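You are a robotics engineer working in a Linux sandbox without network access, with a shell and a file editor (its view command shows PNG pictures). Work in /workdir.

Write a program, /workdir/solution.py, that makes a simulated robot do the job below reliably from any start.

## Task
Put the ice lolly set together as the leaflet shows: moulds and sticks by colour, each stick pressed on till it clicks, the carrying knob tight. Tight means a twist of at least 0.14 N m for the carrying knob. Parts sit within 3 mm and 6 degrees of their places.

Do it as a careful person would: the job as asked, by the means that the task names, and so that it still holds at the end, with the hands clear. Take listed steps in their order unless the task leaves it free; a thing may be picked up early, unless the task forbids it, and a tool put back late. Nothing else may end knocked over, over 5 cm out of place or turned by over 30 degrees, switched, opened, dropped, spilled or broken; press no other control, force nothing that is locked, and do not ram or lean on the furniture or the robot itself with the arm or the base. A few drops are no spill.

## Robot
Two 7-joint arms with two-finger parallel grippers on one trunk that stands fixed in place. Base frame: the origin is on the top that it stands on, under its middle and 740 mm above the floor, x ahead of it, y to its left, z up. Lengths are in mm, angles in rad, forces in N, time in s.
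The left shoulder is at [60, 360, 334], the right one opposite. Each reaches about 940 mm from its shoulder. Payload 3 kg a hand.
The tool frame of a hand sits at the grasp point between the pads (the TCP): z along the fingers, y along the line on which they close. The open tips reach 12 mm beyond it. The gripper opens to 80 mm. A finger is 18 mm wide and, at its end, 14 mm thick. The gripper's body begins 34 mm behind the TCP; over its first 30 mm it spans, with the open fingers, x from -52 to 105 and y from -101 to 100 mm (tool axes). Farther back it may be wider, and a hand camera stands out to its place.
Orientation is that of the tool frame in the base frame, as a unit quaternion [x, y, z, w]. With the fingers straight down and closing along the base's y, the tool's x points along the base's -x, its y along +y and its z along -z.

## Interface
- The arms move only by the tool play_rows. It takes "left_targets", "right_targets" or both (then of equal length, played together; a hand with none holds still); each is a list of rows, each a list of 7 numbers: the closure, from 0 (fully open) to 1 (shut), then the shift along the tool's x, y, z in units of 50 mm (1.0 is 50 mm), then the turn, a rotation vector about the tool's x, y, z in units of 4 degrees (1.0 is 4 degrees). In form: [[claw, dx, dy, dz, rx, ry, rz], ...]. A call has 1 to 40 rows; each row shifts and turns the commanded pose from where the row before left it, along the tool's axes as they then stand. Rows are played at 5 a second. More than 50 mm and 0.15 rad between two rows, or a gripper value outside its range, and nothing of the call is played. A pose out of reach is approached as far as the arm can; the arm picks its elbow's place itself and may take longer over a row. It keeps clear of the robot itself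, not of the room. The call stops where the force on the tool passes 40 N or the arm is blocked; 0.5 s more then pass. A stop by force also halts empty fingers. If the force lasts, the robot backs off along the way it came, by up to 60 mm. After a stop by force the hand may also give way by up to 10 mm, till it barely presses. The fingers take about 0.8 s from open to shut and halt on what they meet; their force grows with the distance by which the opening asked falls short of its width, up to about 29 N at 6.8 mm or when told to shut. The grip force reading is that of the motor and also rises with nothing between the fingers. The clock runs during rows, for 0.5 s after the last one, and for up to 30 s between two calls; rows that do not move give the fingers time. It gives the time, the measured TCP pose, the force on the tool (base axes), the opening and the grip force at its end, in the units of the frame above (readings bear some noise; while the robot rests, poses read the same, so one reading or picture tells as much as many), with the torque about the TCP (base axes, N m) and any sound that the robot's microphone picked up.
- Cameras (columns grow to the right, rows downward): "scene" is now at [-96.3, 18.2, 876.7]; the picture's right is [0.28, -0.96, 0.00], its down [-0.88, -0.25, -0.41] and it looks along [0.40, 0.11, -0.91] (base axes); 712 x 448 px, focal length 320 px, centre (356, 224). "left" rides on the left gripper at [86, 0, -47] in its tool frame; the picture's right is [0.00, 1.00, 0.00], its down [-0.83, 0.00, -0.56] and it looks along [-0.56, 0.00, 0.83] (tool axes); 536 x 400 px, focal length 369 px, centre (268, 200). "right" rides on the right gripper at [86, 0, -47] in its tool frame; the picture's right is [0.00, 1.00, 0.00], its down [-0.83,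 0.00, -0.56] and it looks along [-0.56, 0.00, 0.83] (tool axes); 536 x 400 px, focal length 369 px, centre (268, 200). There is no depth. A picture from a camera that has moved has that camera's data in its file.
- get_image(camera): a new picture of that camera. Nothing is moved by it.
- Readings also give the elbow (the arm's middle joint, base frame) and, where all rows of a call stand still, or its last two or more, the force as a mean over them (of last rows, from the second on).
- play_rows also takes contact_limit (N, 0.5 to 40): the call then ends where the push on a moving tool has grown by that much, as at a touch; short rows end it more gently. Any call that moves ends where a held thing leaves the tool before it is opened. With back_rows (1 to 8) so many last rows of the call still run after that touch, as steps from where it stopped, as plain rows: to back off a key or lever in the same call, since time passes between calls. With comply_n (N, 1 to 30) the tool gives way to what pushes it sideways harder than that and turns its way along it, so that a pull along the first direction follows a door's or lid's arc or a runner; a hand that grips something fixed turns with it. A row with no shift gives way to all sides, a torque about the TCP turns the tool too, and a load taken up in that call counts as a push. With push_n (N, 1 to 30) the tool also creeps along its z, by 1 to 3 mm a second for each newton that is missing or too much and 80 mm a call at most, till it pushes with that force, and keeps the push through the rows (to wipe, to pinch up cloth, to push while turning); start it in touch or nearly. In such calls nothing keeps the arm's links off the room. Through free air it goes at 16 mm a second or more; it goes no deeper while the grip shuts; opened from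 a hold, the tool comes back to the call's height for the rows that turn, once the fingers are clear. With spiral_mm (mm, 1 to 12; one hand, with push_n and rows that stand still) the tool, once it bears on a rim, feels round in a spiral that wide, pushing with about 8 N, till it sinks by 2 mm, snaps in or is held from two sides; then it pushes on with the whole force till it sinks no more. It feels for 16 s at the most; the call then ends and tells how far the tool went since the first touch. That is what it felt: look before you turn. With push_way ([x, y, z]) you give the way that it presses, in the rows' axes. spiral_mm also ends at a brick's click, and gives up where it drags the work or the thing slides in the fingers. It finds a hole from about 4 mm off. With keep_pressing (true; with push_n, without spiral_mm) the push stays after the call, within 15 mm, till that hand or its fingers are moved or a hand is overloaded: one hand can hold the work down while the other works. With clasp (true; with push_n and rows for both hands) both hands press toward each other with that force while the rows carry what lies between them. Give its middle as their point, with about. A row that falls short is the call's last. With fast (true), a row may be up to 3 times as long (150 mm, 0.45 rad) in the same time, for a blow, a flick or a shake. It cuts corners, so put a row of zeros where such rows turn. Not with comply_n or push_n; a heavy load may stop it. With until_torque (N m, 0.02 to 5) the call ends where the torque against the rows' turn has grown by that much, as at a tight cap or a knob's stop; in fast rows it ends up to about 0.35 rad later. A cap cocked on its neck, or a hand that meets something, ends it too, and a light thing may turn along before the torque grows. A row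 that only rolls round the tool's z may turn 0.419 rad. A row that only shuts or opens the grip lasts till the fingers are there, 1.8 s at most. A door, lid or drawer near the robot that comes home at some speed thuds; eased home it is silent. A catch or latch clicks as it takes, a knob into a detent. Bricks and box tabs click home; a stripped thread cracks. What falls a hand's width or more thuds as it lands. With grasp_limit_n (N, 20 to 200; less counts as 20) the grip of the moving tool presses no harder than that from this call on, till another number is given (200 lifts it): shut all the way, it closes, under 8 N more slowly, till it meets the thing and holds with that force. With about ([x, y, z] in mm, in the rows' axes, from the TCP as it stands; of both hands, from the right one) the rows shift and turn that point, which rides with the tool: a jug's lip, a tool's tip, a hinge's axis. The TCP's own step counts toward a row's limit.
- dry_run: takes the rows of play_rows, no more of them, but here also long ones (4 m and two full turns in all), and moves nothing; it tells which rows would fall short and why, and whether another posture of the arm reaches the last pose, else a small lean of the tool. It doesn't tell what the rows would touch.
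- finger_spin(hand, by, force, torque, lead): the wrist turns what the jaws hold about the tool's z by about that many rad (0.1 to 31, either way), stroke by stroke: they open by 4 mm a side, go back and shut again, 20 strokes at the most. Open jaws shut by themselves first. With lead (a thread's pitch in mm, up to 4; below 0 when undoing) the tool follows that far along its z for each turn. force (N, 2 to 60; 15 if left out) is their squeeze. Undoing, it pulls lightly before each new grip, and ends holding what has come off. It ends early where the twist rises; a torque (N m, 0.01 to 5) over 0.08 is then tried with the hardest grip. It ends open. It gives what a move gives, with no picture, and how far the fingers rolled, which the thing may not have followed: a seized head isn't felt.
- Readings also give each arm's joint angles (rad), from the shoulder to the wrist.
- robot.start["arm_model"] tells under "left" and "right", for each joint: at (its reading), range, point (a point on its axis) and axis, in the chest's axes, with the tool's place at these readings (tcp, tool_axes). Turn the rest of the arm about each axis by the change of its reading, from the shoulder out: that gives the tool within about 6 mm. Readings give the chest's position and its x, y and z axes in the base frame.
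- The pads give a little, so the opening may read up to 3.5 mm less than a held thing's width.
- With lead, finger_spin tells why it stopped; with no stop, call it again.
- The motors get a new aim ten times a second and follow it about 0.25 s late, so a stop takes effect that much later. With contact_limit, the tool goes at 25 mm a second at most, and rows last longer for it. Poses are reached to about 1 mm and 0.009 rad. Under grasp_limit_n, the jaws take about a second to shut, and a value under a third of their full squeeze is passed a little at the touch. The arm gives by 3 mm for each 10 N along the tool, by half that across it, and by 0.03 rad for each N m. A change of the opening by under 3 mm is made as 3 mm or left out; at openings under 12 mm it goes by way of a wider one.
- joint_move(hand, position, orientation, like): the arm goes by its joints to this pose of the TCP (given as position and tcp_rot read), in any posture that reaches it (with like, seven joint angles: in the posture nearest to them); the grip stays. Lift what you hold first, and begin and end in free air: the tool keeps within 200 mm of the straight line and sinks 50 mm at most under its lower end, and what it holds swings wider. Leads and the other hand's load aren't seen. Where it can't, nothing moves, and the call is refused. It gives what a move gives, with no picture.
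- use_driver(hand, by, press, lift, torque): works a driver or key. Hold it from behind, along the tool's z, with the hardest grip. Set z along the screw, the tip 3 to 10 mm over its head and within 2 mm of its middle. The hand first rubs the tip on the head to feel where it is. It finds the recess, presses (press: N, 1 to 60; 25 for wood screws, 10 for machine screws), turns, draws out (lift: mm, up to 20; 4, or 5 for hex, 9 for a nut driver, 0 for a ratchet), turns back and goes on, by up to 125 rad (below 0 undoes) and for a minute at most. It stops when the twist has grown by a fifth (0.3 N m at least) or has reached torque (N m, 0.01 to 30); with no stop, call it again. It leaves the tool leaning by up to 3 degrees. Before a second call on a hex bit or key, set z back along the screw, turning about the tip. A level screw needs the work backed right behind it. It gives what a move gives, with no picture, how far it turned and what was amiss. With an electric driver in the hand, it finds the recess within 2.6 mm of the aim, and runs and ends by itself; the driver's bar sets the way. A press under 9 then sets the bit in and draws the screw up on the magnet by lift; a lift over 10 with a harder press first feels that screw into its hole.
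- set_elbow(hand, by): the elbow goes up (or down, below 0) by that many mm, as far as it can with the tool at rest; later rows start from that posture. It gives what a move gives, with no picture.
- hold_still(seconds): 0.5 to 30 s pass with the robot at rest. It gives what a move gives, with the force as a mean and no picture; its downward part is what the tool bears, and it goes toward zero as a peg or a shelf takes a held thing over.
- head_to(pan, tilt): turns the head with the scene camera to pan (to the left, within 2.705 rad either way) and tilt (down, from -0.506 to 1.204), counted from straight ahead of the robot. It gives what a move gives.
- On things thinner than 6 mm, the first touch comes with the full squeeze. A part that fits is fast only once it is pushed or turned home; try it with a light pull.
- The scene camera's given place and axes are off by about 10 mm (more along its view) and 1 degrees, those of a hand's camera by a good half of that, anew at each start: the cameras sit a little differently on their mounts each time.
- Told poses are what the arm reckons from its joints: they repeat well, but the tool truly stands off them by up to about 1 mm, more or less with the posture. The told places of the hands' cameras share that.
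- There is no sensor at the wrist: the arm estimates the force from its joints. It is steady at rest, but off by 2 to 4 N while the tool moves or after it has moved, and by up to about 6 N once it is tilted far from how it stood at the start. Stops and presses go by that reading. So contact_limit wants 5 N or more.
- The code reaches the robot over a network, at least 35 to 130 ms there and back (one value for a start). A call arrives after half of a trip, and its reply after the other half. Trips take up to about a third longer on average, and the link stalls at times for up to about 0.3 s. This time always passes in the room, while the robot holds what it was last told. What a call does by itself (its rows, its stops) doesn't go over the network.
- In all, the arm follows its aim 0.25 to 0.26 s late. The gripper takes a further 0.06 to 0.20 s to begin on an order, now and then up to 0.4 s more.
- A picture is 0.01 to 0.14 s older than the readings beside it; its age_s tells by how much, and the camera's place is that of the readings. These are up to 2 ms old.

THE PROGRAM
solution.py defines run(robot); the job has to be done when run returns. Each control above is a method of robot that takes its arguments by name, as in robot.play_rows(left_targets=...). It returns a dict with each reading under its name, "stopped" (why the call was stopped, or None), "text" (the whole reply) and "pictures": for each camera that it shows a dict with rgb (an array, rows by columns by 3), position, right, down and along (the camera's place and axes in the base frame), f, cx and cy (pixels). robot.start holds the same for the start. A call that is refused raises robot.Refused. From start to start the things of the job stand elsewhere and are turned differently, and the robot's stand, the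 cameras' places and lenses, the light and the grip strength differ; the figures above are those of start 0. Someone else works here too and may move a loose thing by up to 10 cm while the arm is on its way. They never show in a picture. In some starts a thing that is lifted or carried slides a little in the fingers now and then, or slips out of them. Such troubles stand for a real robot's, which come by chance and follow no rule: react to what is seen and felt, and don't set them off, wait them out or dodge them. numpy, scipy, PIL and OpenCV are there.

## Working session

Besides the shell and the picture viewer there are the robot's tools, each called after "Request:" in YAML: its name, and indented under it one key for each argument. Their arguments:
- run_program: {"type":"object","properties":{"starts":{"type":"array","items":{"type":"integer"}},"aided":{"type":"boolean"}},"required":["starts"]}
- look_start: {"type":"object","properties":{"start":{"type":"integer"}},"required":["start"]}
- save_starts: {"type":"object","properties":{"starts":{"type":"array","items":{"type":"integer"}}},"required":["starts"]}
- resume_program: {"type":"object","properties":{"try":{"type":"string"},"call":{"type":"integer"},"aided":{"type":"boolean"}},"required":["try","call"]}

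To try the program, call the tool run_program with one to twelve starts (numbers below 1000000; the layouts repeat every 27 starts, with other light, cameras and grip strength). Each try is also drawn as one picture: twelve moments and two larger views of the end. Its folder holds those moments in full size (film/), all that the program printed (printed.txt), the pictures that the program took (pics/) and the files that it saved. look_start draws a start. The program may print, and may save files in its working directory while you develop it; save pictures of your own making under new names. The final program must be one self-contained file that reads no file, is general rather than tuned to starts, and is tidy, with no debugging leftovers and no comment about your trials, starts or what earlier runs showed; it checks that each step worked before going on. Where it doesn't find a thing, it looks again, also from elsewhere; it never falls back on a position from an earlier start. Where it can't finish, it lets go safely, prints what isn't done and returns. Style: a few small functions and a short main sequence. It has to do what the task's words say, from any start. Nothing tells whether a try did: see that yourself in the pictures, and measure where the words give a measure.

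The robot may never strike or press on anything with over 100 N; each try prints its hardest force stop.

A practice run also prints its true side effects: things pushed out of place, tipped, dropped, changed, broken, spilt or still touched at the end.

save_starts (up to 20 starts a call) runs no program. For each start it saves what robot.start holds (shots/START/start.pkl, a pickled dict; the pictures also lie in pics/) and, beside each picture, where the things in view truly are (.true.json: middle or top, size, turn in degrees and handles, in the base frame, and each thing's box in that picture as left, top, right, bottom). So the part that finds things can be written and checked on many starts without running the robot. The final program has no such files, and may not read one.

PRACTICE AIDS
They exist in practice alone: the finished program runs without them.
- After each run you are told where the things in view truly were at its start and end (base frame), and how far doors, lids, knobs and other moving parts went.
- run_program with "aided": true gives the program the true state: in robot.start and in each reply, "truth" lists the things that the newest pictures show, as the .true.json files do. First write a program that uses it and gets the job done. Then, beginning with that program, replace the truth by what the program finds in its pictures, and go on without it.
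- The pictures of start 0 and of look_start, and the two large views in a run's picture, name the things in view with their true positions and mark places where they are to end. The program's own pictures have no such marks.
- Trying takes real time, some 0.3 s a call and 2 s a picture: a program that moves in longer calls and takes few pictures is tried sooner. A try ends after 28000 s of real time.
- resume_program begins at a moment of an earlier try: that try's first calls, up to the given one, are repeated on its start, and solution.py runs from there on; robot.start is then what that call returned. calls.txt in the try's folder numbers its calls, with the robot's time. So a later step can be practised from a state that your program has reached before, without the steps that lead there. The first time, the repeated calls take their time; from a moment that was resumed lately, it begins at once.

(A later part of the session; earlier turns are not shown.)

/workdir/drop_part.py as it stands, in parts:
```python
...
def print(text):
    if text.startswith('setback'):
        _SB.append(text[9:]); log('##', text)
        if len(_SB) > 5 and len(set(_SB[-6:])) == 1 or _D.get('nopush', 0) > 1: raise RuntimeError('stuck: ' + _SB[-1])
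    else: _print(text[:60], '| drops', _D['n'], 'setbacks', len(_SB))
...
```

Request:
run_program:
  starts: [101,102,103,104,105,106,107,108,109,110,111,112]
  aided: false

```text
start 101: the program ran to its end; ended at 752 s after 393 calls; force stops 0; side effects: none; picture: runs/048_start101/film.png
truly, at the start (base frame, mm): ice lolly stand middle [286.0, 19.0, 32.0], turned -175.0 degrees; red lolly mould middle [347.0, 248.0, 42.0], turned -93.0 degrees; yellow lolly mould middle [271.0, 322.0, 42.0], turned -93.0 degrees; green lolly mould middle [264.0, 182.0, 42.0], turned -93.0 degrees; blue lolly mould middle [343.0, 178.0, 42.0], turned -93.0 degrees; purple lolly mould middle [351.0, 318.0, 42.0], turned -93.0 degrees; white lolly mould middle [267.0, 252.0, 42.0], turned -93.0 degrees; red lolly stick middle [282.0, -311.0, 46.0], turned -88.0 degrees; yellow lolly stick middle [356.0, -168.0, 46.0], turned -88.0 degrees; green lolly stick middle [279.0, -241.0, 46.0], turned -88.0 degrees; blue lolly stick middle [277.0, -171.0, 46.0], turned -88.0 degrees; purple lolly stick middle [359.0, -238.0, 46.0], turned -88.0 degrees; white lolly stick middle [362.0, -308.0, 46.0], turned -88.0 degrees; carrying knob middle [432.0, 285.0, 30.0], turned 55.0 degrees; bread crumbs canister middle [800.0, -150.0, 285.0], turned 19.0 degrees; ice lolly set leaflet middle [565.0, 10.0, 133.0], turned -90.0 degrees
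truly, at the end (base frame, mm): ice lolly stand middle [283.0, 14.0, 32.0], turned -176.0 degrees; red lolly mould middle [249.0, 66.0, 50.0], turned -34.0 degrees; yellow lolly mould middle [222.0, 10.0, 50.0], turned -94.0 degrees; green lolly mould middle [256.0, -42.0, 50.0], turned -67.0 degrees; blue lolly mould middle [318.0, -37.0, 50.0], turned -83.0 degrees; purple lolly mould middle [345.0, 18.0, 50.0], turned -173.0 degrees; white lolly mould middle [310.0, 70.0, 50.0], turned -124.0 degrees; red lolly stick middle [249.0, 66.0, 83.0], turned -81.0 degrees; yellow lolly stick middle [222.0, 10.0, 83.0], turned -89.0 degrees; green lolly stick middle [256.0, -42.0, 83.0], turned -98.0 degrees; blue lolly stick middle [318.0, -37.0, 83.0], turned -88.0 degrees; purple lolly stick middle [345.0, 18.0, 83.0], turned -98.0 degrees; white lolly stick middle [310.0, 70.0, 83.0], turned -128.0 degrees; carrying knob middle [283.0, 14.0, 91.0], turned 5.0 degrees
the set is put together

start 102: the program ran to its end; ended at 864 s after 451 calls; force stops 0; side effects: none; picture: runs/048_start102/film.png
truly, at the start (base frame, mm): ice lolly stand middle [206.0, 70.0, 32.0], turned -79.0 degrees; red lolly mould middle [293.0, 291.0, 42.0], turned -90.0 degrees; yellow lolly mould middle [213.0, 360.0, 42.0], turned -90.0 degrees; green lolly mould middle [214.0, 220.0, 42.0], turned -90.0 degrees; blue lolly mould middle [294.0, 221.0, 42.0], turned -90.0 degrees; purple lolly mould middle [293.0, 361.0, 42.0], turned -90.0 degrees; white lolly mould middle [213.0, 290.0, 42.0], turned -90.0 degrees; red lolly stick middle [186.0, -291.0, 23.0], turned -168.0 degrees; yellow lolly stick middle [330.0, -100.0, 46.0], turned -90.0 degrees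; green lolly stick middle [250.0, -170.0, 46.0], turned -90.0 degrees; blue lolly stick middle [250.0, -100.0, 46.0], turned -90.0 degrees; purple lolly stick middle [330.0, -170.0, 46.0], turned -90.0 degrees; white lolly stick middle [330.0, -240.0, 46.0], turned -90.0 degrees; carrying knob middle [361.0, 336.0, 31.0], turned 22.0 degrees; bread crumbs canister middle [750.0, -100.0, 285.0], turned 19.0 degrees; rice vinegar bottle middle [750.0, 250.0, 320.0], turned -11.0 degrees
truly, at the end (base frame, mm): ice lolly stand middle [205.0, 69.0, 32.0], turned -80.0 degrees; red lolly mould middle [157.0, 30.0, 50.0], turned 15.0 degrees; yellow lolly mould middle [216.0, 8.0, 50.0], turned -81.0 degrees; green lolly mould middle [263.0, 48.0, 50.0], turned -101.0 degrees; blue lolly mould middle [253.0, 109.0, 50.0], turned -102.0 degrees; purple lolly mould middle [195.0, 131.0, 50.0], turned -31.0 degrees; red lolly stick middle [157.0, 30.0, 83.0], turned -47.0 degrees; yellow lolly stick middle [216.0, 8.0, 83.0], turned -62.0 degrees; green lolly stick middle [263.0, 48.0, 83.0], turned -112.0 degrees; blue lolly stick middle [253.0, 109.0, 83.0], turned -102.0 degrees; purple lolly stick middle [195.0, 131.0, 83.0], turned -92.0 degrees; white lolly stick middle [147.0, 90.0, 83.0], turned 158.0 degrees; carrying knob middle [205.0, 69.0, 91.0], turned 0.0 degrees
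the set is put together

start 103: the program ran to its end; ended at 824 s after 442 calls; force stops 0; side effects: none; picture: runs/048_start103/film.png
truly, at the start (base frame, mm): ice lolly stand middle [341.0, -38.0, 32.0], turned 168.0 degrees; red lolly mould middle [334.0, 227.0, 42.0], turned -75.0 degrees; yellow lolly mould middle [238.0, 273.0, 42.0], turned -75.0 degrees; green lolly mould middle [275.0, 138.0, 42.0], turned -75.0 degrees; blue lolly mould middle [353.0, 159.0, 42.0], turned -75.0 degrees; purple lolly mould middle [315.0, 294.0, 42.0], turned -75.0 degrees; white lolly mould middle [257.0, 205.0, 42.0], turned -75.0 degrees; red lolly stick middle [268.0, -438.0, 23.0], turned -158.0 degrees; yellow lolly stick middle [380.0, -200.0, 46.0], turned -90.0 degrees; green lolly stick middle [300.0, -270.0, 46.0], turned -90.0 degrees; blue lolly stick middle [300.0, -200.0, 46.0], turned -90.0 degrees; purple lolly stick middle [380.0, -270.0, 46.0], turned -90.0 degrees; white lolly stick middle [368.0, -418.0, 24.0], turned -130.0 degrees; carrying knob middle [410.0, 299.0, 25.0], turned 60.0 degrees; rice vinegar bottle middle [800.0, 150.0, 320.0], turned -11.0 degrees; ice lolly set leaflet middle [568.0, -23.0, 133.0], turned -90.0 degrees
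truly, at the end (base frame, mm): ice lolly stand middle [339.0, -37.0, 32.0], turned 165.0 degrees; red lolly mould middle [323.0, 23.0, 50.0], turned -57.0 degrees; yellow lolly mould middle [279.0, -22.0, 50.0], turned -77.0 degrees; green lolly mould middle [296.0, -81.0, 50.0], turned -157.0 degrees; blue lolly mould middle [356.0, -97.0, 50.0], turned -137.0 degrees; purple lolly mould middle [399.0, -53.0, 50.0], turned -167.0 degrees; white lolly mould middle [383.0, 7.0, 50.0], turned -127.0 degrees; red lolly stick middle [323.0, 23.0, 83.0], turned 32.0 degrees; yellow lolly stick middle [279.0, -22.0, 83.0], turned -103.0 degrees; green lolly stick middle [296.0, -81.0, 83.0], turned -93.0 degrees; blue lolly stick middle [356.0, -97.0, 83.0], turned -93.0 degrees; purple lolly stick middle [399.0, -53.0, 83.0], turned -102.0 degrees; white lolly stick middle [383.0, 7.0, 83.0], turned -112.0 degrees; carrying knob middle [339.0, -37.0, 91.0], turned -132.0 degrees
the set is put together

start 104: the program ran to its end; ended at 738 s after 389 calls; force stops 0; side effects: none; picture: runs/048_start104/film.png
truly, at the start (base frame, mm): ice lolly stand middle [396.0, 65.0, 32.0], turned -85.0 degrees; red lolly mould middle [397.0, 299.0, 42.0], turned -89.0 degrees; yellow lolly mould middle [316.0, 368.0, 42.0], turned -89.0 degrees; green lolly mould middle [319.0, 228.0, 42.0], turned -89.0 degrees; blue lolly mould middle [399.0, 229.0, 42.0], turned -89.0 degrees; purple lolly mould middle [396.0, 369.0, 42.0], turned -89.0 degrees; white lolly mould middle [318.0, 298.0, 42.0], turned -89.0 degrees; red lolly stick middle [327.0, -282.0, 45.0], turned -54.0 degrees; yellow lolly stick middle [430.0, -100.0, 46.0], turned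 -90.0 degrees; green lolly stick middle [350.0, -170.0, 46.0], turned -90.0 degrees; blue lolly stick middle [305.0, -104.0, 44.0], turned 157.0 degrees; purple lolly stick middle [430.0, -170.0, 46.0], turned -90.0 degrees; white lolly stick middle [422.0, -279.0, 46.0], turned 110.0 degrees; carrying knob middle [464.0, 246.0, 31.0], turned -30.0 degrees; stick holder middle [390.0, -170.0, 22.0], turned -90.0 degrees; mould holder middle [392.0, 299.0, 15.0], turned -89.0 degrees
truly, at the end (base frame, mm): ice lolly stand middle [397.0, 63.0, 32.0], turned -87.0 degrees; red lolly mould middle [345.0, 29.0, 50.0], turned -99.0 degrees; yellow lolly mould middle [400.0, 2.0, 50.0], turned -160.0 degrees; green lolly mould middle [452.0, 35.0, 50.0], turned -99.0 degrees; blue lolly mould middle [449.0, 97.0, 50.0], turned -103.0 degrees; purple lolly mould middle [394.0, 125.0, 50.0], turned -170.0 degrees; white lolly mould middle [341.0, 91.0, 50.0], turned -110.0 degrees; red lolly stick middle [345.0, 29.0, 83.0], turned -75.0 degrees; yellow lolly stick middle [400.0, 2.0, 83.0], turned -71.0 degrees; green lolly stick middle [452.0, 35.0, 83.0], turned -81.0 degrees; blue lolly stick middle [449.0, 97.0, 83.0], turned 173.0 degrees; purple lolly stick middle [394.0, 125.0, 83.0], turned -101.0 degrees; white lolly stick middle [341.0, 91.0, 83.0], turned 99.0 degrees; carrying knob middle [397.0, 63.0, 91.0], turned -12.0 degrees
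the set is put together

start 105: the program ran to its end; ended at 764 s after 430 calls; force stops 0; side effects: none; picture: runs/048_start105/film.png
truly, at the start (base frame, mm): ice lolly stand middle [342.0, 54.0, 32.0], turned -172.0 degrees; red lolly mould middle [395.0, 305.0, 42.0], turned -93.0 degrees; yellow lolly mould middle [319.0, 379.0, 42.0], turned -93.0 degrees; green lolly mould middle [312.0, 239.0, 42.0], turned -93.0 degrees; blue lolly mould middle [391.0, 235.0, 42.0], turned -93.0 degrees; purple lolly mould middle [399.0, 375.0, 42.0], turned -93.0 degrees; white lolly mould middle [315.0, 309.0, 42.0], turned -93.0 degrees; red lolly stick middle [350.0, -240.0, 46.0], turned -90.0 degrees; yellow lolly stick middle [430.0, -100.0, 46.0], turned -90.0 degrees; green lolly stick middle [350.0, -170.0, 46.0], turned -90.0 degrees; blue lolly stick middle [350.0, -100.0, 46.0], turned -90.0 degrees; purple lolly stick middle [470.0, -195.0, 46.0], turned 52.0 degrees; white lolly stick middle [491.0, -312.0, 23.0], turned -144.0 degrees; carrying knob middle [492.0, 347.0, 25.0], turned -32.0 degrees; rice vinegar bottle middle [850.0, 250.0, 320.0], turned -11.0 degrees; mould holder middle [390.0, 305.0, 15.0], turned -93.0 degrees
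truly, at the end (base frame, mm): ice lolly stand middle [343.0, 53.0, 32.0], turned -172.0 degrees; red lolly mould middle [305.0, 103.0, 50.0], turned -84.0 degrees; yellow lolly mould middle [281.0, 46.0, 50.0], turned 157.0 degrees; green lolly mould middle [319.0, -4.0, 50.0], turned -114.0 degrees; blue lolly mould middle [381.0, 4.0, 50.0], turned -154.0 degrees; purple lolly mould middle [404.0, 61.0, 50.0], turned -104.0 degrees; white lolly mould middle [366.0, 111.0, 50.0], turned -143.0 degrees; red lolly stick middle [305.0, 103.0, 83.0], turned -32.0 degrees; yellow lolly stick middle [281.0, 46.0, 83.0], turned -80.0 degrees; green lolly stick middle [319.0, -4.0, 83.0], turned -51.0 degrees; blue lolly stick middle [381.0, 4.0, 83.0], turned -71.0 degrees; purple lolly stick middle [404.0, 61.0, 83.0], turned 21.0 degrees; white lolly stick middle [366.0, 111.0, 83.0], turned 114.0 degrees; carrying knob middle [343.0, 53.0, 91.0], turned 71.0 degrees
the set is put together

start 106: the program ran to its end; ended at 694 s after 362 calls; force stops 0; side effects: none; picture: runs/048_start106/film.png
truly, at the start (base frame, mm): ice lolly stand middle [401.0, 44.0, 32.0], turned -95.0 degrees; red lolly mould middle [410.0, 290.0, 42.0], turned -90.0 degrees; yellow lolly mould middle [330.0, 360.0, 42.0], turned -90.0 degrees; green lolly mould middle [330.0, 220.0, 42.0], turned -90.0 degrees; blue lolly mould middle [410.0, 220.0, 42.0], turned -90.0 degrees; purple lolly mould middle [410.0, 360.0, 42.0], turned -90.0 degrees; white lolly mould middle [330.0, 290.0, 42.0], turned -90.0 degrees; red lolly stick middle [371.0, -284.0, 46.0], turned -64.0 degrees; yellow lolly stick middle [383.0, -123.0, 46.0], turned -64.0 degrees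; green lolly stick middle [341.0, -221.0, 46.0], turned -64.0 degrees; blue lolly stick middle [311.0, -157.0, 46.0], turned -64.0 degrees; purple lolly stick middle [413.0, -186.0, 46.0], turned -64.0 degrees; white lolly stick middle [443.0, -249.0, 46.0], turned -64.0 degrees; carrying knob middle [480.0, 290.0, 57.0], turned -90.0 degrees; bread crumbs canister middle [850.0, -100.0, 285.0], turned 19.0 degrees; mould holder middle [405.0, 290.0, 15.0], turned -90.0 degrees
truly, at the end (base frame, mm): ice lolly stand middle [398.0, 44.0, 32.0], turned -98.0 degrees; red lolly mould middle [341.0, 21.0, 50.0], turned -13.0 degrees; yellow lolly mould middle [390.0, -17.0, 50.0], turned -173.0 degrees; green lolly mould middle [448.0, 6.0, 50.0], turned -102.0 degrees; blue lolly mould middle [456.0, 68.0, 50.0], turned -116.0 degrees; purple lolly mould middle [407.0, 106.0, 50.0], turned -53.0 degrees; white lolly mould middle [350.0, 82.0, 50.0], turned -112.0 degrees; red lolly stick middle [341.0, 21.0, 83.0], turned -97.0 degrees; yellow lolly stick middle [390.0, -17.0, 83.0], turned -67.0 degrees; green lolly stick middle [448.0, 6.0, 83.0], turned -67.0 degrees; blue lolly stick middle [456.0, 68.0, 83.0], turned -47.0 degrees; purple lolly stick middle [407.0, 106.0, 83.0], turned -17.0 degrees; white lolly stick middle [350.0, 82.0, 83.0], turned -117.0 degrees; carrying knob middle [398.0, 44.0, 91.0], turned -103.0 degrees
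the set is put together

start 107: the program ran to its end; ended at 869 s after 460 calls; force stops 0; side effects: none; picture: runs/048_start107/film.png
truly, at the start (base frame, mm): ice lolly stand middle [388.0, 68.0, 32.0], turned -82.0 degrees; red lolly mould middle [410.0, 290.0, 42.0], turned -90.0 degrees; yellow lolly mould middle [330.0, 360.0, 42.0], turned -90.0 degrees; green lolly mould middle [330.0, 220.0, 42.0], turned -90.0 degrees; blue lolly mould middle [410.0, 220.0, 42.0], turned -90.0 degrees; purple lolly mould middle [410.0, 360.0, 42.0], turned -90.0 degrees; white lolly mould middle [330.0, 290.0, 42.0], turned -90.0 degrees; red lolly stick middle [290.0, -319.0, 23.0], turned -146.0 degrees; yellow lolly stick middle [430.0, -100.0, 46.0], turned -90.0 degrees; green lolly stick middle [350.0, -170.0, 46.0], turned -90.0 degrees; blue lolly stick middle [350.0, -100.0, 46.0], turned -90.0 degrees; purple lolly stick middle [430.0, -170.0, 46.0], turned -90.0 degrees; white lolly stick middle [505.0, -289.0, 18.0], turned 98.0 degrees; carrying knob middle [520.0, 308.0, 24.0], turned -49.0 degrees; rice vinegar bottle middle [850.0, 250.0, 320.0], turned -11.0 degrees; bread crumbs canister middle [850.0, -100.0, 285.0], turned 19.0 degrees
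truly, at the end (base frame, mm): ice lolly stand middle [388.0, 68.0, 32.0], turned -82.0 degrees; red lolly mould middle [339.0, 30.0, 50.0], turned -110.0 degrees; yellow lolly mould middle [397.0, 6.0, 50.0], turned -81.0 degrees; green lolly mould middle [446.0, 44.0, 50.0], turned -100.0 degrees; blue lolly mould middle [437.0, 105.0, 50.0], turned -115.0 degrees; purple lolly mould middle [380.0, 129.0, 50.0], turned -89.0 degrees; white lolly mould middle [331.0, 91.0, 50.0], turned -50.0 degrees; red lolly stick middle [339.0, 30.0, 83.0], turned -48.0 degrees; yellow lolly stick middle [397.0, 6.0, 83.0], turned -90.0 degrees; green lolly stick middle [446.0, 44.0, 83.0], turned -81.0 degrees; blue lolly stick middle [437.0, 105.0, 83.0], turned -70.0 degrees; purple lolly stick middle [380.0, 129.0, 83.0], turned -110.0 degrees; white lolly stick middle [331.0, 91.0, 83.0], turned -16.0 degrees; carrying knob middle [388.0, 68.0, 91.0], turned 17.0 degrees
setback: the blue mould slipped out of the fingers
the set is put together

start 108: the program ran to its end; ended at 765 s after 401 calls; force stops 0; side effects: none; picture: runs/048_start108/film.png
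truly, at the start (base frame, mm): ice lolly stand middle [193.0, 59.0, 32.0], turned 104.0 degrees; red lolly mould middle [298.0, 304.0, 42.0], turned -94.0 degrees; yellow lolly mould middle [223.0, 379.0, 42.0], turned -94.0 degrees; green lolly mould middle [214.0, 239.0, 42.0], turned -94.0 degrees; blue lolly mould middle [294.0, 234.0, 42.0], turned -94.0 degrees; purple lolly mould middle [303.0, 374.0, 42.0], turned -94.0 degrees; white lolly mould middle [219.0, 309.0, 42.0], turned -94.0 degrees; red lolly stick middle [212.0, -248.0, 43.0], turned -171.0 degrees; yellow lolly stick middle [342.0, -116.0, 46.0], turned -91.0 degrees; green lolly stick middle [260.0, -184.0, 46.0], turned -91.0 degrees; blue lolly stick middle [262.0, -114.0, 46.0], turned -91.0 degrees; purple lolly stick middle [340.0, -185.0, 46.0], turned -91.0 degrees; white lolly stick middle [339.0, -255.0, 46.0], turned -91.0 degrees; carrying knob middle [419.0, 350.0, 22.0], turned -138.0 degrees; bread crumbs canister middle [750.0, -100.0, 285.0], turned 19.0 degrees; rice vinegar bottle middle [750.0, 250.0, 320.0], turned -11.0 degrees
truly, at the end (base frame, mm): ice lolly stand middle [192.0, 59.0, 32.0], turned 101.0 degrees; red lolly mould middle [239.0, 100.0, 50.0], turned -157.0 degrees; yellow lolly mould middle [180.0, 120.0, 50.0], turned -66.0 degrees; purple lolly mould middle [205.0, -1.0, 50.0], turned -36.0 degrees; white lolly mould middle [251.0, 40.0, 50.0], turned -36.0 degrees; red lolly stick middle [239.0, 100.0, 83.0], turned 154.0 degrees; yellow lolly stick middle [180.0, 120.0, 83.0], turned -103.0 degrees; green lolly stick middle [134.0, 79.0, 83.0], turned -93.0 degrees; blue lolly stick middle [146.0, 18.0, 83.0], turned -153.0 degrees; purple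 lolly stick middle [205.0, -1.0, 83.0], turned -134.0 degrees; white lolly stick middle [251.0, 40.0, 83.0], turned -144.0 degrees; carrying knob middle [192.0, 59.0, 91.0], turned 108.0 degrees
the set is put together

start 109: the program ran to its end; ended at 896 s after 467 calls; force stops 0; side effects: none; picture: runs/048_start109/film.png
truly, at the start (base frame, mm): ice lolly stand middle [358.0, 39.0, 32.0], turned -165.0 degrees; red lolly mould middle [406.0, 311.0, 42.0], turned -89.0 degrees; yellow lolly mould middle [325.0, 380.0, 42.0], turned -89.0 degrees; green lolly mould middle [327.0, 240.0, 42.0], turned -89.0 degrees; blue lolly mould middle [407.0, 241.0, 42.0], turned -89.0 degrees; purple lolly mould middle [405.0, 381.0, 42.0], turned -89.0 degrees; white lolly mould middle [326.0, 310.0, 42.0], turned -89.0 degrees; red lolly stick middle [364.0, -259.0, 46.0], turned -94.0 degrees; yellow lolly stick middle [452.0, -124.0, 46.0], turned -94.0 degrees; green lolly stick middle [368.0, -189.0, 46.0], turned -94.0 degrees; blue lolly stick middle [373.0, -119.0, 46.0], turned -94.0 degrees; purple lolly stick middle [448.0, -194.0, 46.0], turned -94.0 degrees; white lolly stick middle [444.0, -264.0, 46.0], turned -94.0 degrees; carrying knob middle [476.0, 344.0, 31.0], turned 151.0 degrees; stick holder middle [408.0, -191.0, 22.0], turned -94.0 degrees; rice vinegar bottle middle [850.0, 250.0, 320.0], turned -11.0 degrees
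truly, at the end (base frame, mm): ice lolly stand middle [353.0, 37.0, 32.0], turned -168.0 degrees; red lolly mould middle [311.0, 83.0, 50.0], turned -73.0 degrees; yellow lolly mould middle [292.0, 24.0, 50.0], turned 157.0 degrees; green lolly mould middle [334.0, -22.0, 50.0], turned -142.0 degrees; blue lolly mould middle [395.0, -8.0, 50.0], turned 101.0 degrees; purple lolly mould middle [413.0, 50.0, 50.0], turned -160.0 degrees; white lolly mould middle [371.0, 97.0, 50.0], turned -133.0 degrees; red lolly stick middle [311.0, 83.0, 83.0], turned -108.0 degrees; yellow lolly stick middle [292.0, 24.0, 83.0], turned -68.0 degrees; green lolly stick middle [334.0, -22.0, 83.0], turned -118.0 degrees; blue lolly stick middle [395.0, -8.0, 83.0], turned -97.0 degrees; purple lolly stick middle [413.0, 50.0, 83.0], turned -108.0 degrees; white lolly stick middle [371.0, 97.0, 83.0], turned -47.0 degrees; carrying knob middle [353.0, 37.0, 91.0], turned 52.0 degrees
setback: the blue mould slipped out of the fingers
the set is put together

start 110: the program ran to its end; ended at 752 s after 398 calls; force stops 0; side effects: none; picture: runs/048_start110/film.png
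truly, at the start (base frame, mm): ice lolly stand middle [313.0, 98.0, 32.0], turned -13.0 degrees; red lolly mould middle [390.0, 360.0, 42.0], turned -80.0 degrees; yellow lolly mould middle [299.0, 415.0, 42.0], turned -80.0 degrees; green lolly mould middle [324.0, 277.0, 42.0], turned -80.0 degrees; blue lolly mould middle [403.0, 291.0, 42.0], turned -80.0 degrees; purple lolly mould middle [378.0, 429.0, 42.0], turned -80.0 degrees; white lolly mould middle [312.0, 346.0, 42.0], turned -80.0 degrees; red lolly stick middle [316.0, -236.0, 46.0], turned 93.0 degrees; yellow lolly stick middle [444.0, -73.0, 46.0], turned -98.0 degrees; green lolly stick middle [315.0, -128.0, 46.0], turned 127.0 degrees; blue lolly stick middle [365.0, -62.0, 46.0], turned -98.0 degrees; purple lolly stick middle [435.0, -142.0, 46.0], turned -98.0 degrees; white lolly stick middle [425.0, -211.0, 46.0], turned -98.0 degrees; carrying knob middle [461.0, 405.0, 31.0], turned -41.0 degrees; bread crumbs canister middle [850.0, -50.0, 285.0], turned 19.0 degrees; ice lolly set leaflet middle [615.0, 110.0, 133.0], turned -90.0 degrees
truly, at the end (base frame, mm): ice lolly stand middle [313.0, 98.0, 32.0], turned -13.0 degrees; red lolly mould middle [331.0, 38.0, 50.0], turned -100.0 degrees; yellow lolly mould middle [373.0, 83.0, 50.0], turned -70.0 degrees; green lolly mould middle [356.0, 143.0, 50.0], turned -139.0 degrees; blue lolly mould middle [295.0, 158.0, 50.0], turned -70.0 degrees; purple lolly mould middle [253.0, 112.0, 50.0], turned -140.0 degrees; white lolly mould middle [270.0, 53.0, 50.0], turned -150.0 degrees; red lolly stick middle [331.0, 38.0, 83.0], turned 86.0 degrees; yellow lolly stick middle [373.0, 83.0, 83.0], turned -68.0 degrees; green lolly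 stick middle [356.0, 143.0, 83.0], turned 127.0 degrees; blue lolly stick middle [295.0, 158.0, 83.0], turned -98.0 degrees; purple lolly stick middle [253.0, 112.0, 83.0], turned -89.0 degrees; white lolly stick middle [270.0, 53.0, 83.0], turned -58.0 degrees; carrying knob middle [313.0, 98.0, 91.0], turned 13.0 degrees
the set is put together

start 111: the program ran to its end; ended at 909 s after 473 calls; force stops 0; side effects: none; picture: runs/048_start111/film.png
truly, at the start (base frame, mm): ice lolly stand middle [252.0, 35.0, 32.0], turned -179.0 degrees; red lolly mould middle [348.0, 293.0, 42.0], turned -95.0 degrees; yellow lolly mould middle [274.0, 369.0, 42.0], turned -95.0 degrees; green lolly mould middle [263.0, 230.0, 42.0], turned -95.0 degrees; blue lolly mould middle [343.0, 223.0, 42.0], turned -95.0 degrees; purple lolly mould middle [354.0, 363.0, 42.0], turned -95.0 degrees; white lolly mould middle [269.0, 300.0, 42.0], turned -95.0 degrees; red lolly stick middle [266.0, -256.0, 46.0], turned -104.0 degrees; yellow lolly stick middle [379.0, -140.0, 46.0], turned -104.0 degrees; green lolly stick middle [284.0, -189.0, 46.0], turned -104.0 degrees; blue lolly stick middle [301.0, -121.0, 46.0], turned -104.0 degrees; purple lolly stick middle [361.0, -208.0, 46.0], turned -104.0 degrees; white lolly stick middle [344.0, -276.0, 46.0], turned -104.0 degrees; carrying knob middle [418.0, 287.0, 57.0], turned -95.0 degrees; ice lolly set leaflet middle [565.0, 60.0, 133.0], turned -90.0 degrees; rice vinegar bottle middle [800.0, 250.0, 320.0], turned -11.0 degrees
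truly, at the end (base frame, mm): ice lolly stand middle [254.0, 33.0, 32.0], turned 180.0 degrees; red lolly mould middle [224.0, 87.0, 50.0], turned 38.0 degrees; yellow lolly mould middle [192.0, 33.0, 50.0], turned -75.0 degrees; green lolly mould middle [222.0, -20.0, 50.0], turned -66.0 degrees; blue lolly mould middle [284.0, -21.0, 50.0], turned -174.0 degrees; white lolly mould middle [285.0, 86.0, 50.0], turned -61.0 degrees; red lolly stick middle [224.0, 87.0, 83.0], turned -155.0 degrees; yellow lolly stick middle [192.0, 33.0, 83.0], turned -141.0 degrees; green lolly stick middle [222.0, -20.0, 83.0], turned -116.0 degrees; blue lolly stick middle [284.0, -21.0, 83.0], turned -90.0 degrees; purple lolly stick middle [316.0, 32.0, 83.0], turned -116.0 degrees; white lolly stick middle [285.0, 86.0, 83.0], turned -114.0 degrees; carrying knob middle [254.0, 33.0, 91.0], turned -65.0 degrees
setback: the white mould slipped out of the fingers
setback: the red mould slipped out of the fingers
the set is put together

start 112: the program ran to its end; ended at 800 s after 398 calls; force stops 0; side effects: none; picture: runs/048_start112/film.png
truly, at the start (base frame, mm): ice lolly stand middle [285.0, 33.0, 32.0], turned -93.0 degrees; red lolly mould middle [360.0, 290.0, 42.0], turned -90.0 degrees; yellow lolly mould middle [280.0, 360.0, 42.0], turned -90.0 degrees; green lolly mould middle [280.0, 220.0, 42.0], turned -90.0 degrees; blue lolly mould middle [360.0, 220.0, 42.0], turned -90.0 degrees; purple lolly mould middle [360.0, 360.0, 42.0], turned -90.0 degrees; white lolly mould middle [280.0, 290.0, 42.0], turned -90.0 degrees; red lolly stick middle [214.0, -300.0, 24.0], turned 172.0 degrees; yellow lolly stick middle [386.0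, -119.0, 46.0], turned -81.0 degrees; green lolly stick middle [318.0, -201.0, 46.0], turned -81.0 degrees; blue lolly stick middle [307.0, -132.0, 46.0], turned -81.0 degrees; purple lolly stick middle [397.0, -188.0, 46.0], turned -81.0 degrees; white lolly stick middle [408.0, -258.0, 46.0], turned -81.0 degrees; carrying knob middle [430.0, 290.0, 57.0], turned -90.0 degrees; rice vinegar bottle middle [800.0, 250.0, 320.0], turned -11.0 degrees; bread crumbs canister middle [800.0, -100.0, 285.0], turned 19.0 degrees
truly, at the end (base frame, mm): ice lolly stand middle [285.0, 30.0, 32.0], turned -91.0 degrees; red lolly mould middle [231.0, 0.0, 50.0], turned 180.0 degrees; yellow lolly mould middle [284.0, -31.0, 50.0], turned -147.0 degrees; green lolly mould middle [338.0, -1.0, 50.0], turned -88.0 degrees; blue lolly mould middle [339.0, 61.0, 50.0], turned -128.0 degrees; purple lolly mould middle [286.0, 93.0, 50.0], turned 11.0 degrees; white lolly mould middle [232.0, 62.0, 50.0], turned -20.0 degrees; red lolly stick middle [231.0, 0.0, 83.0], turned 99.0 degrees; yellow lolly stick middle [284.0, -31.0, 83.0], turned -82.0 degrees; green lolly stick middle [338.0, -1.0, 83.0], turned -82.0 degrees; blue lolly stick middle [339.0, 61.0, 83.0], turned -51.0 degrees; purple lolly stick middle [286.0, 93.0, 83.0], turned -81.0 degrees; white lolly stick middle [232.0, 62.0, 83.0], turned -112.0 degrees; carrying knob middle [285.0, 30.0, 91.0], turned -140.0 degrees
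the set is put together
```

```bash
cd /workdir && ls runs/048_start107 && head -5 runs/048_start107/calls.txt | cut -c1-400 && grep -c . runs/048_start107/calls.txt && grep -i -n "snap\|click\|thud\|left the tool" runs/048_start107/calls.txt | cut -c1-300 | head -20
```

```text
calls.txt
film
film.png
pics
printed.txt
solution.py
1 1.6 s play_rows
2 3.1 s play_rows
3 5.6 s joint_move
4 6.3 s play_rows
5 7.6 s joint_move
460
```

View /workdir/runs/048_start111/film.png

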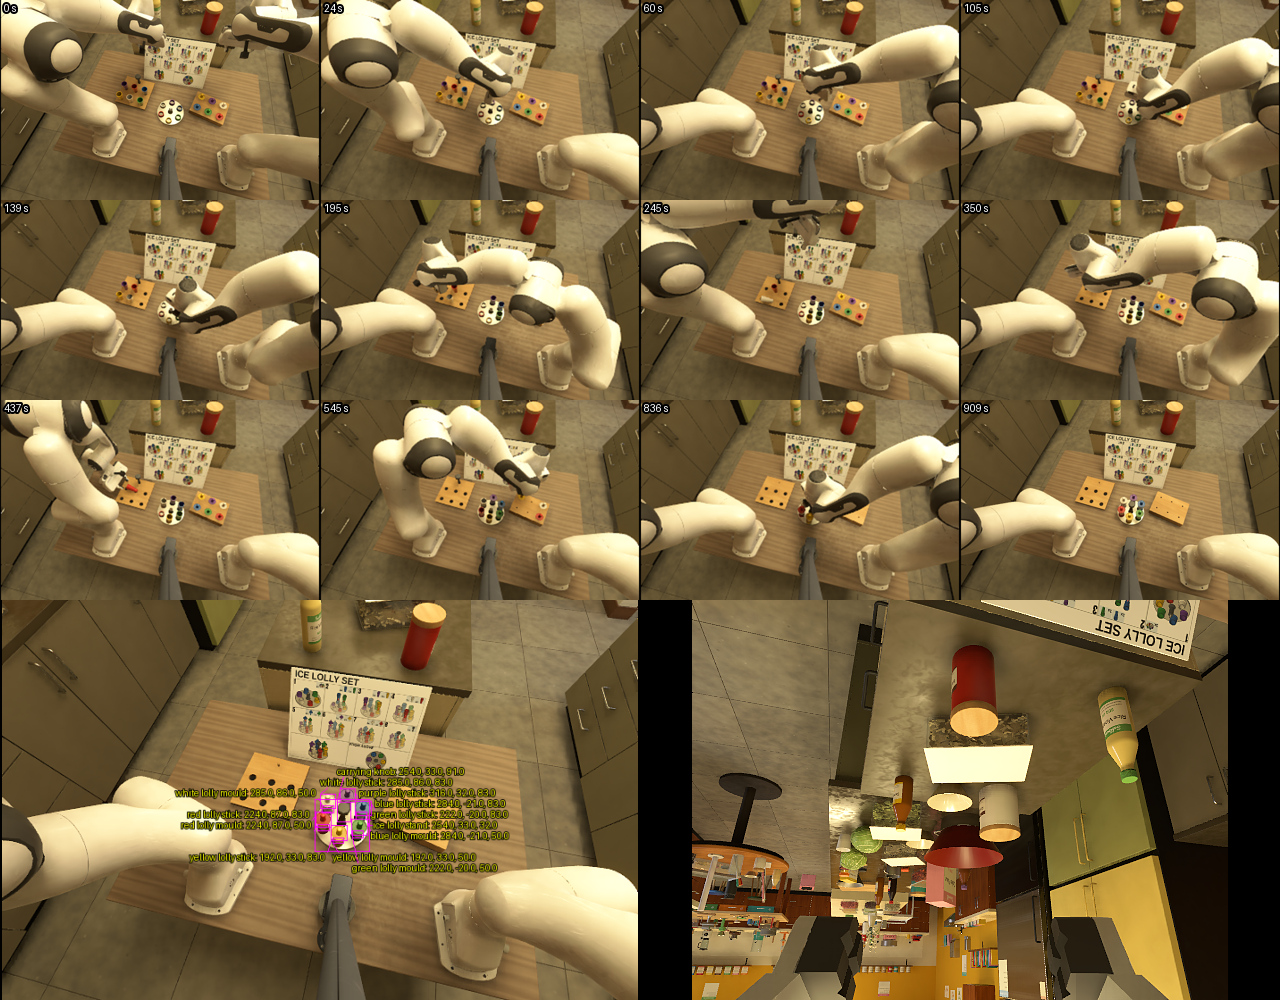

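```bash
cd /workdir && python - <<'E'
import glob, cv2, numpy as np
rows=[]
for s in (102,108,111):
    f=sorted(x for x in glob.glob(f'runs/048_start{s}/pics/*.png') if 'scene' not in x)
    print(s,len(f),f[-3:])
    ims=[cv2.imread(x) for x in f[-3:]]
    for im in ims: cv2.putText(im,str(s),(5,25),0,0.8,(255,255,255),2)
    rows.append(np.hstack(ims))
cv2.imwrite('v/final_close_048.png',np.vstack(rows))
E
```

```text
102 81 ['runs/048_start102/pics/485_right.png', 'runs/048_start102/pics/489_right.png', 'runs/048_start102/pics/495_right.png']
108 77 ['runs/048_start108/pics/437_right.png', 'runs/048_start108/pics/440_right.png', 'runs/048_start108/pics/447_right.png']
111 89 ['runs/048_start111/pics/510_right.png', 'runs/048_start111/pics/515_right.png', 'runs/048_start111/pics/520_right.png']
```

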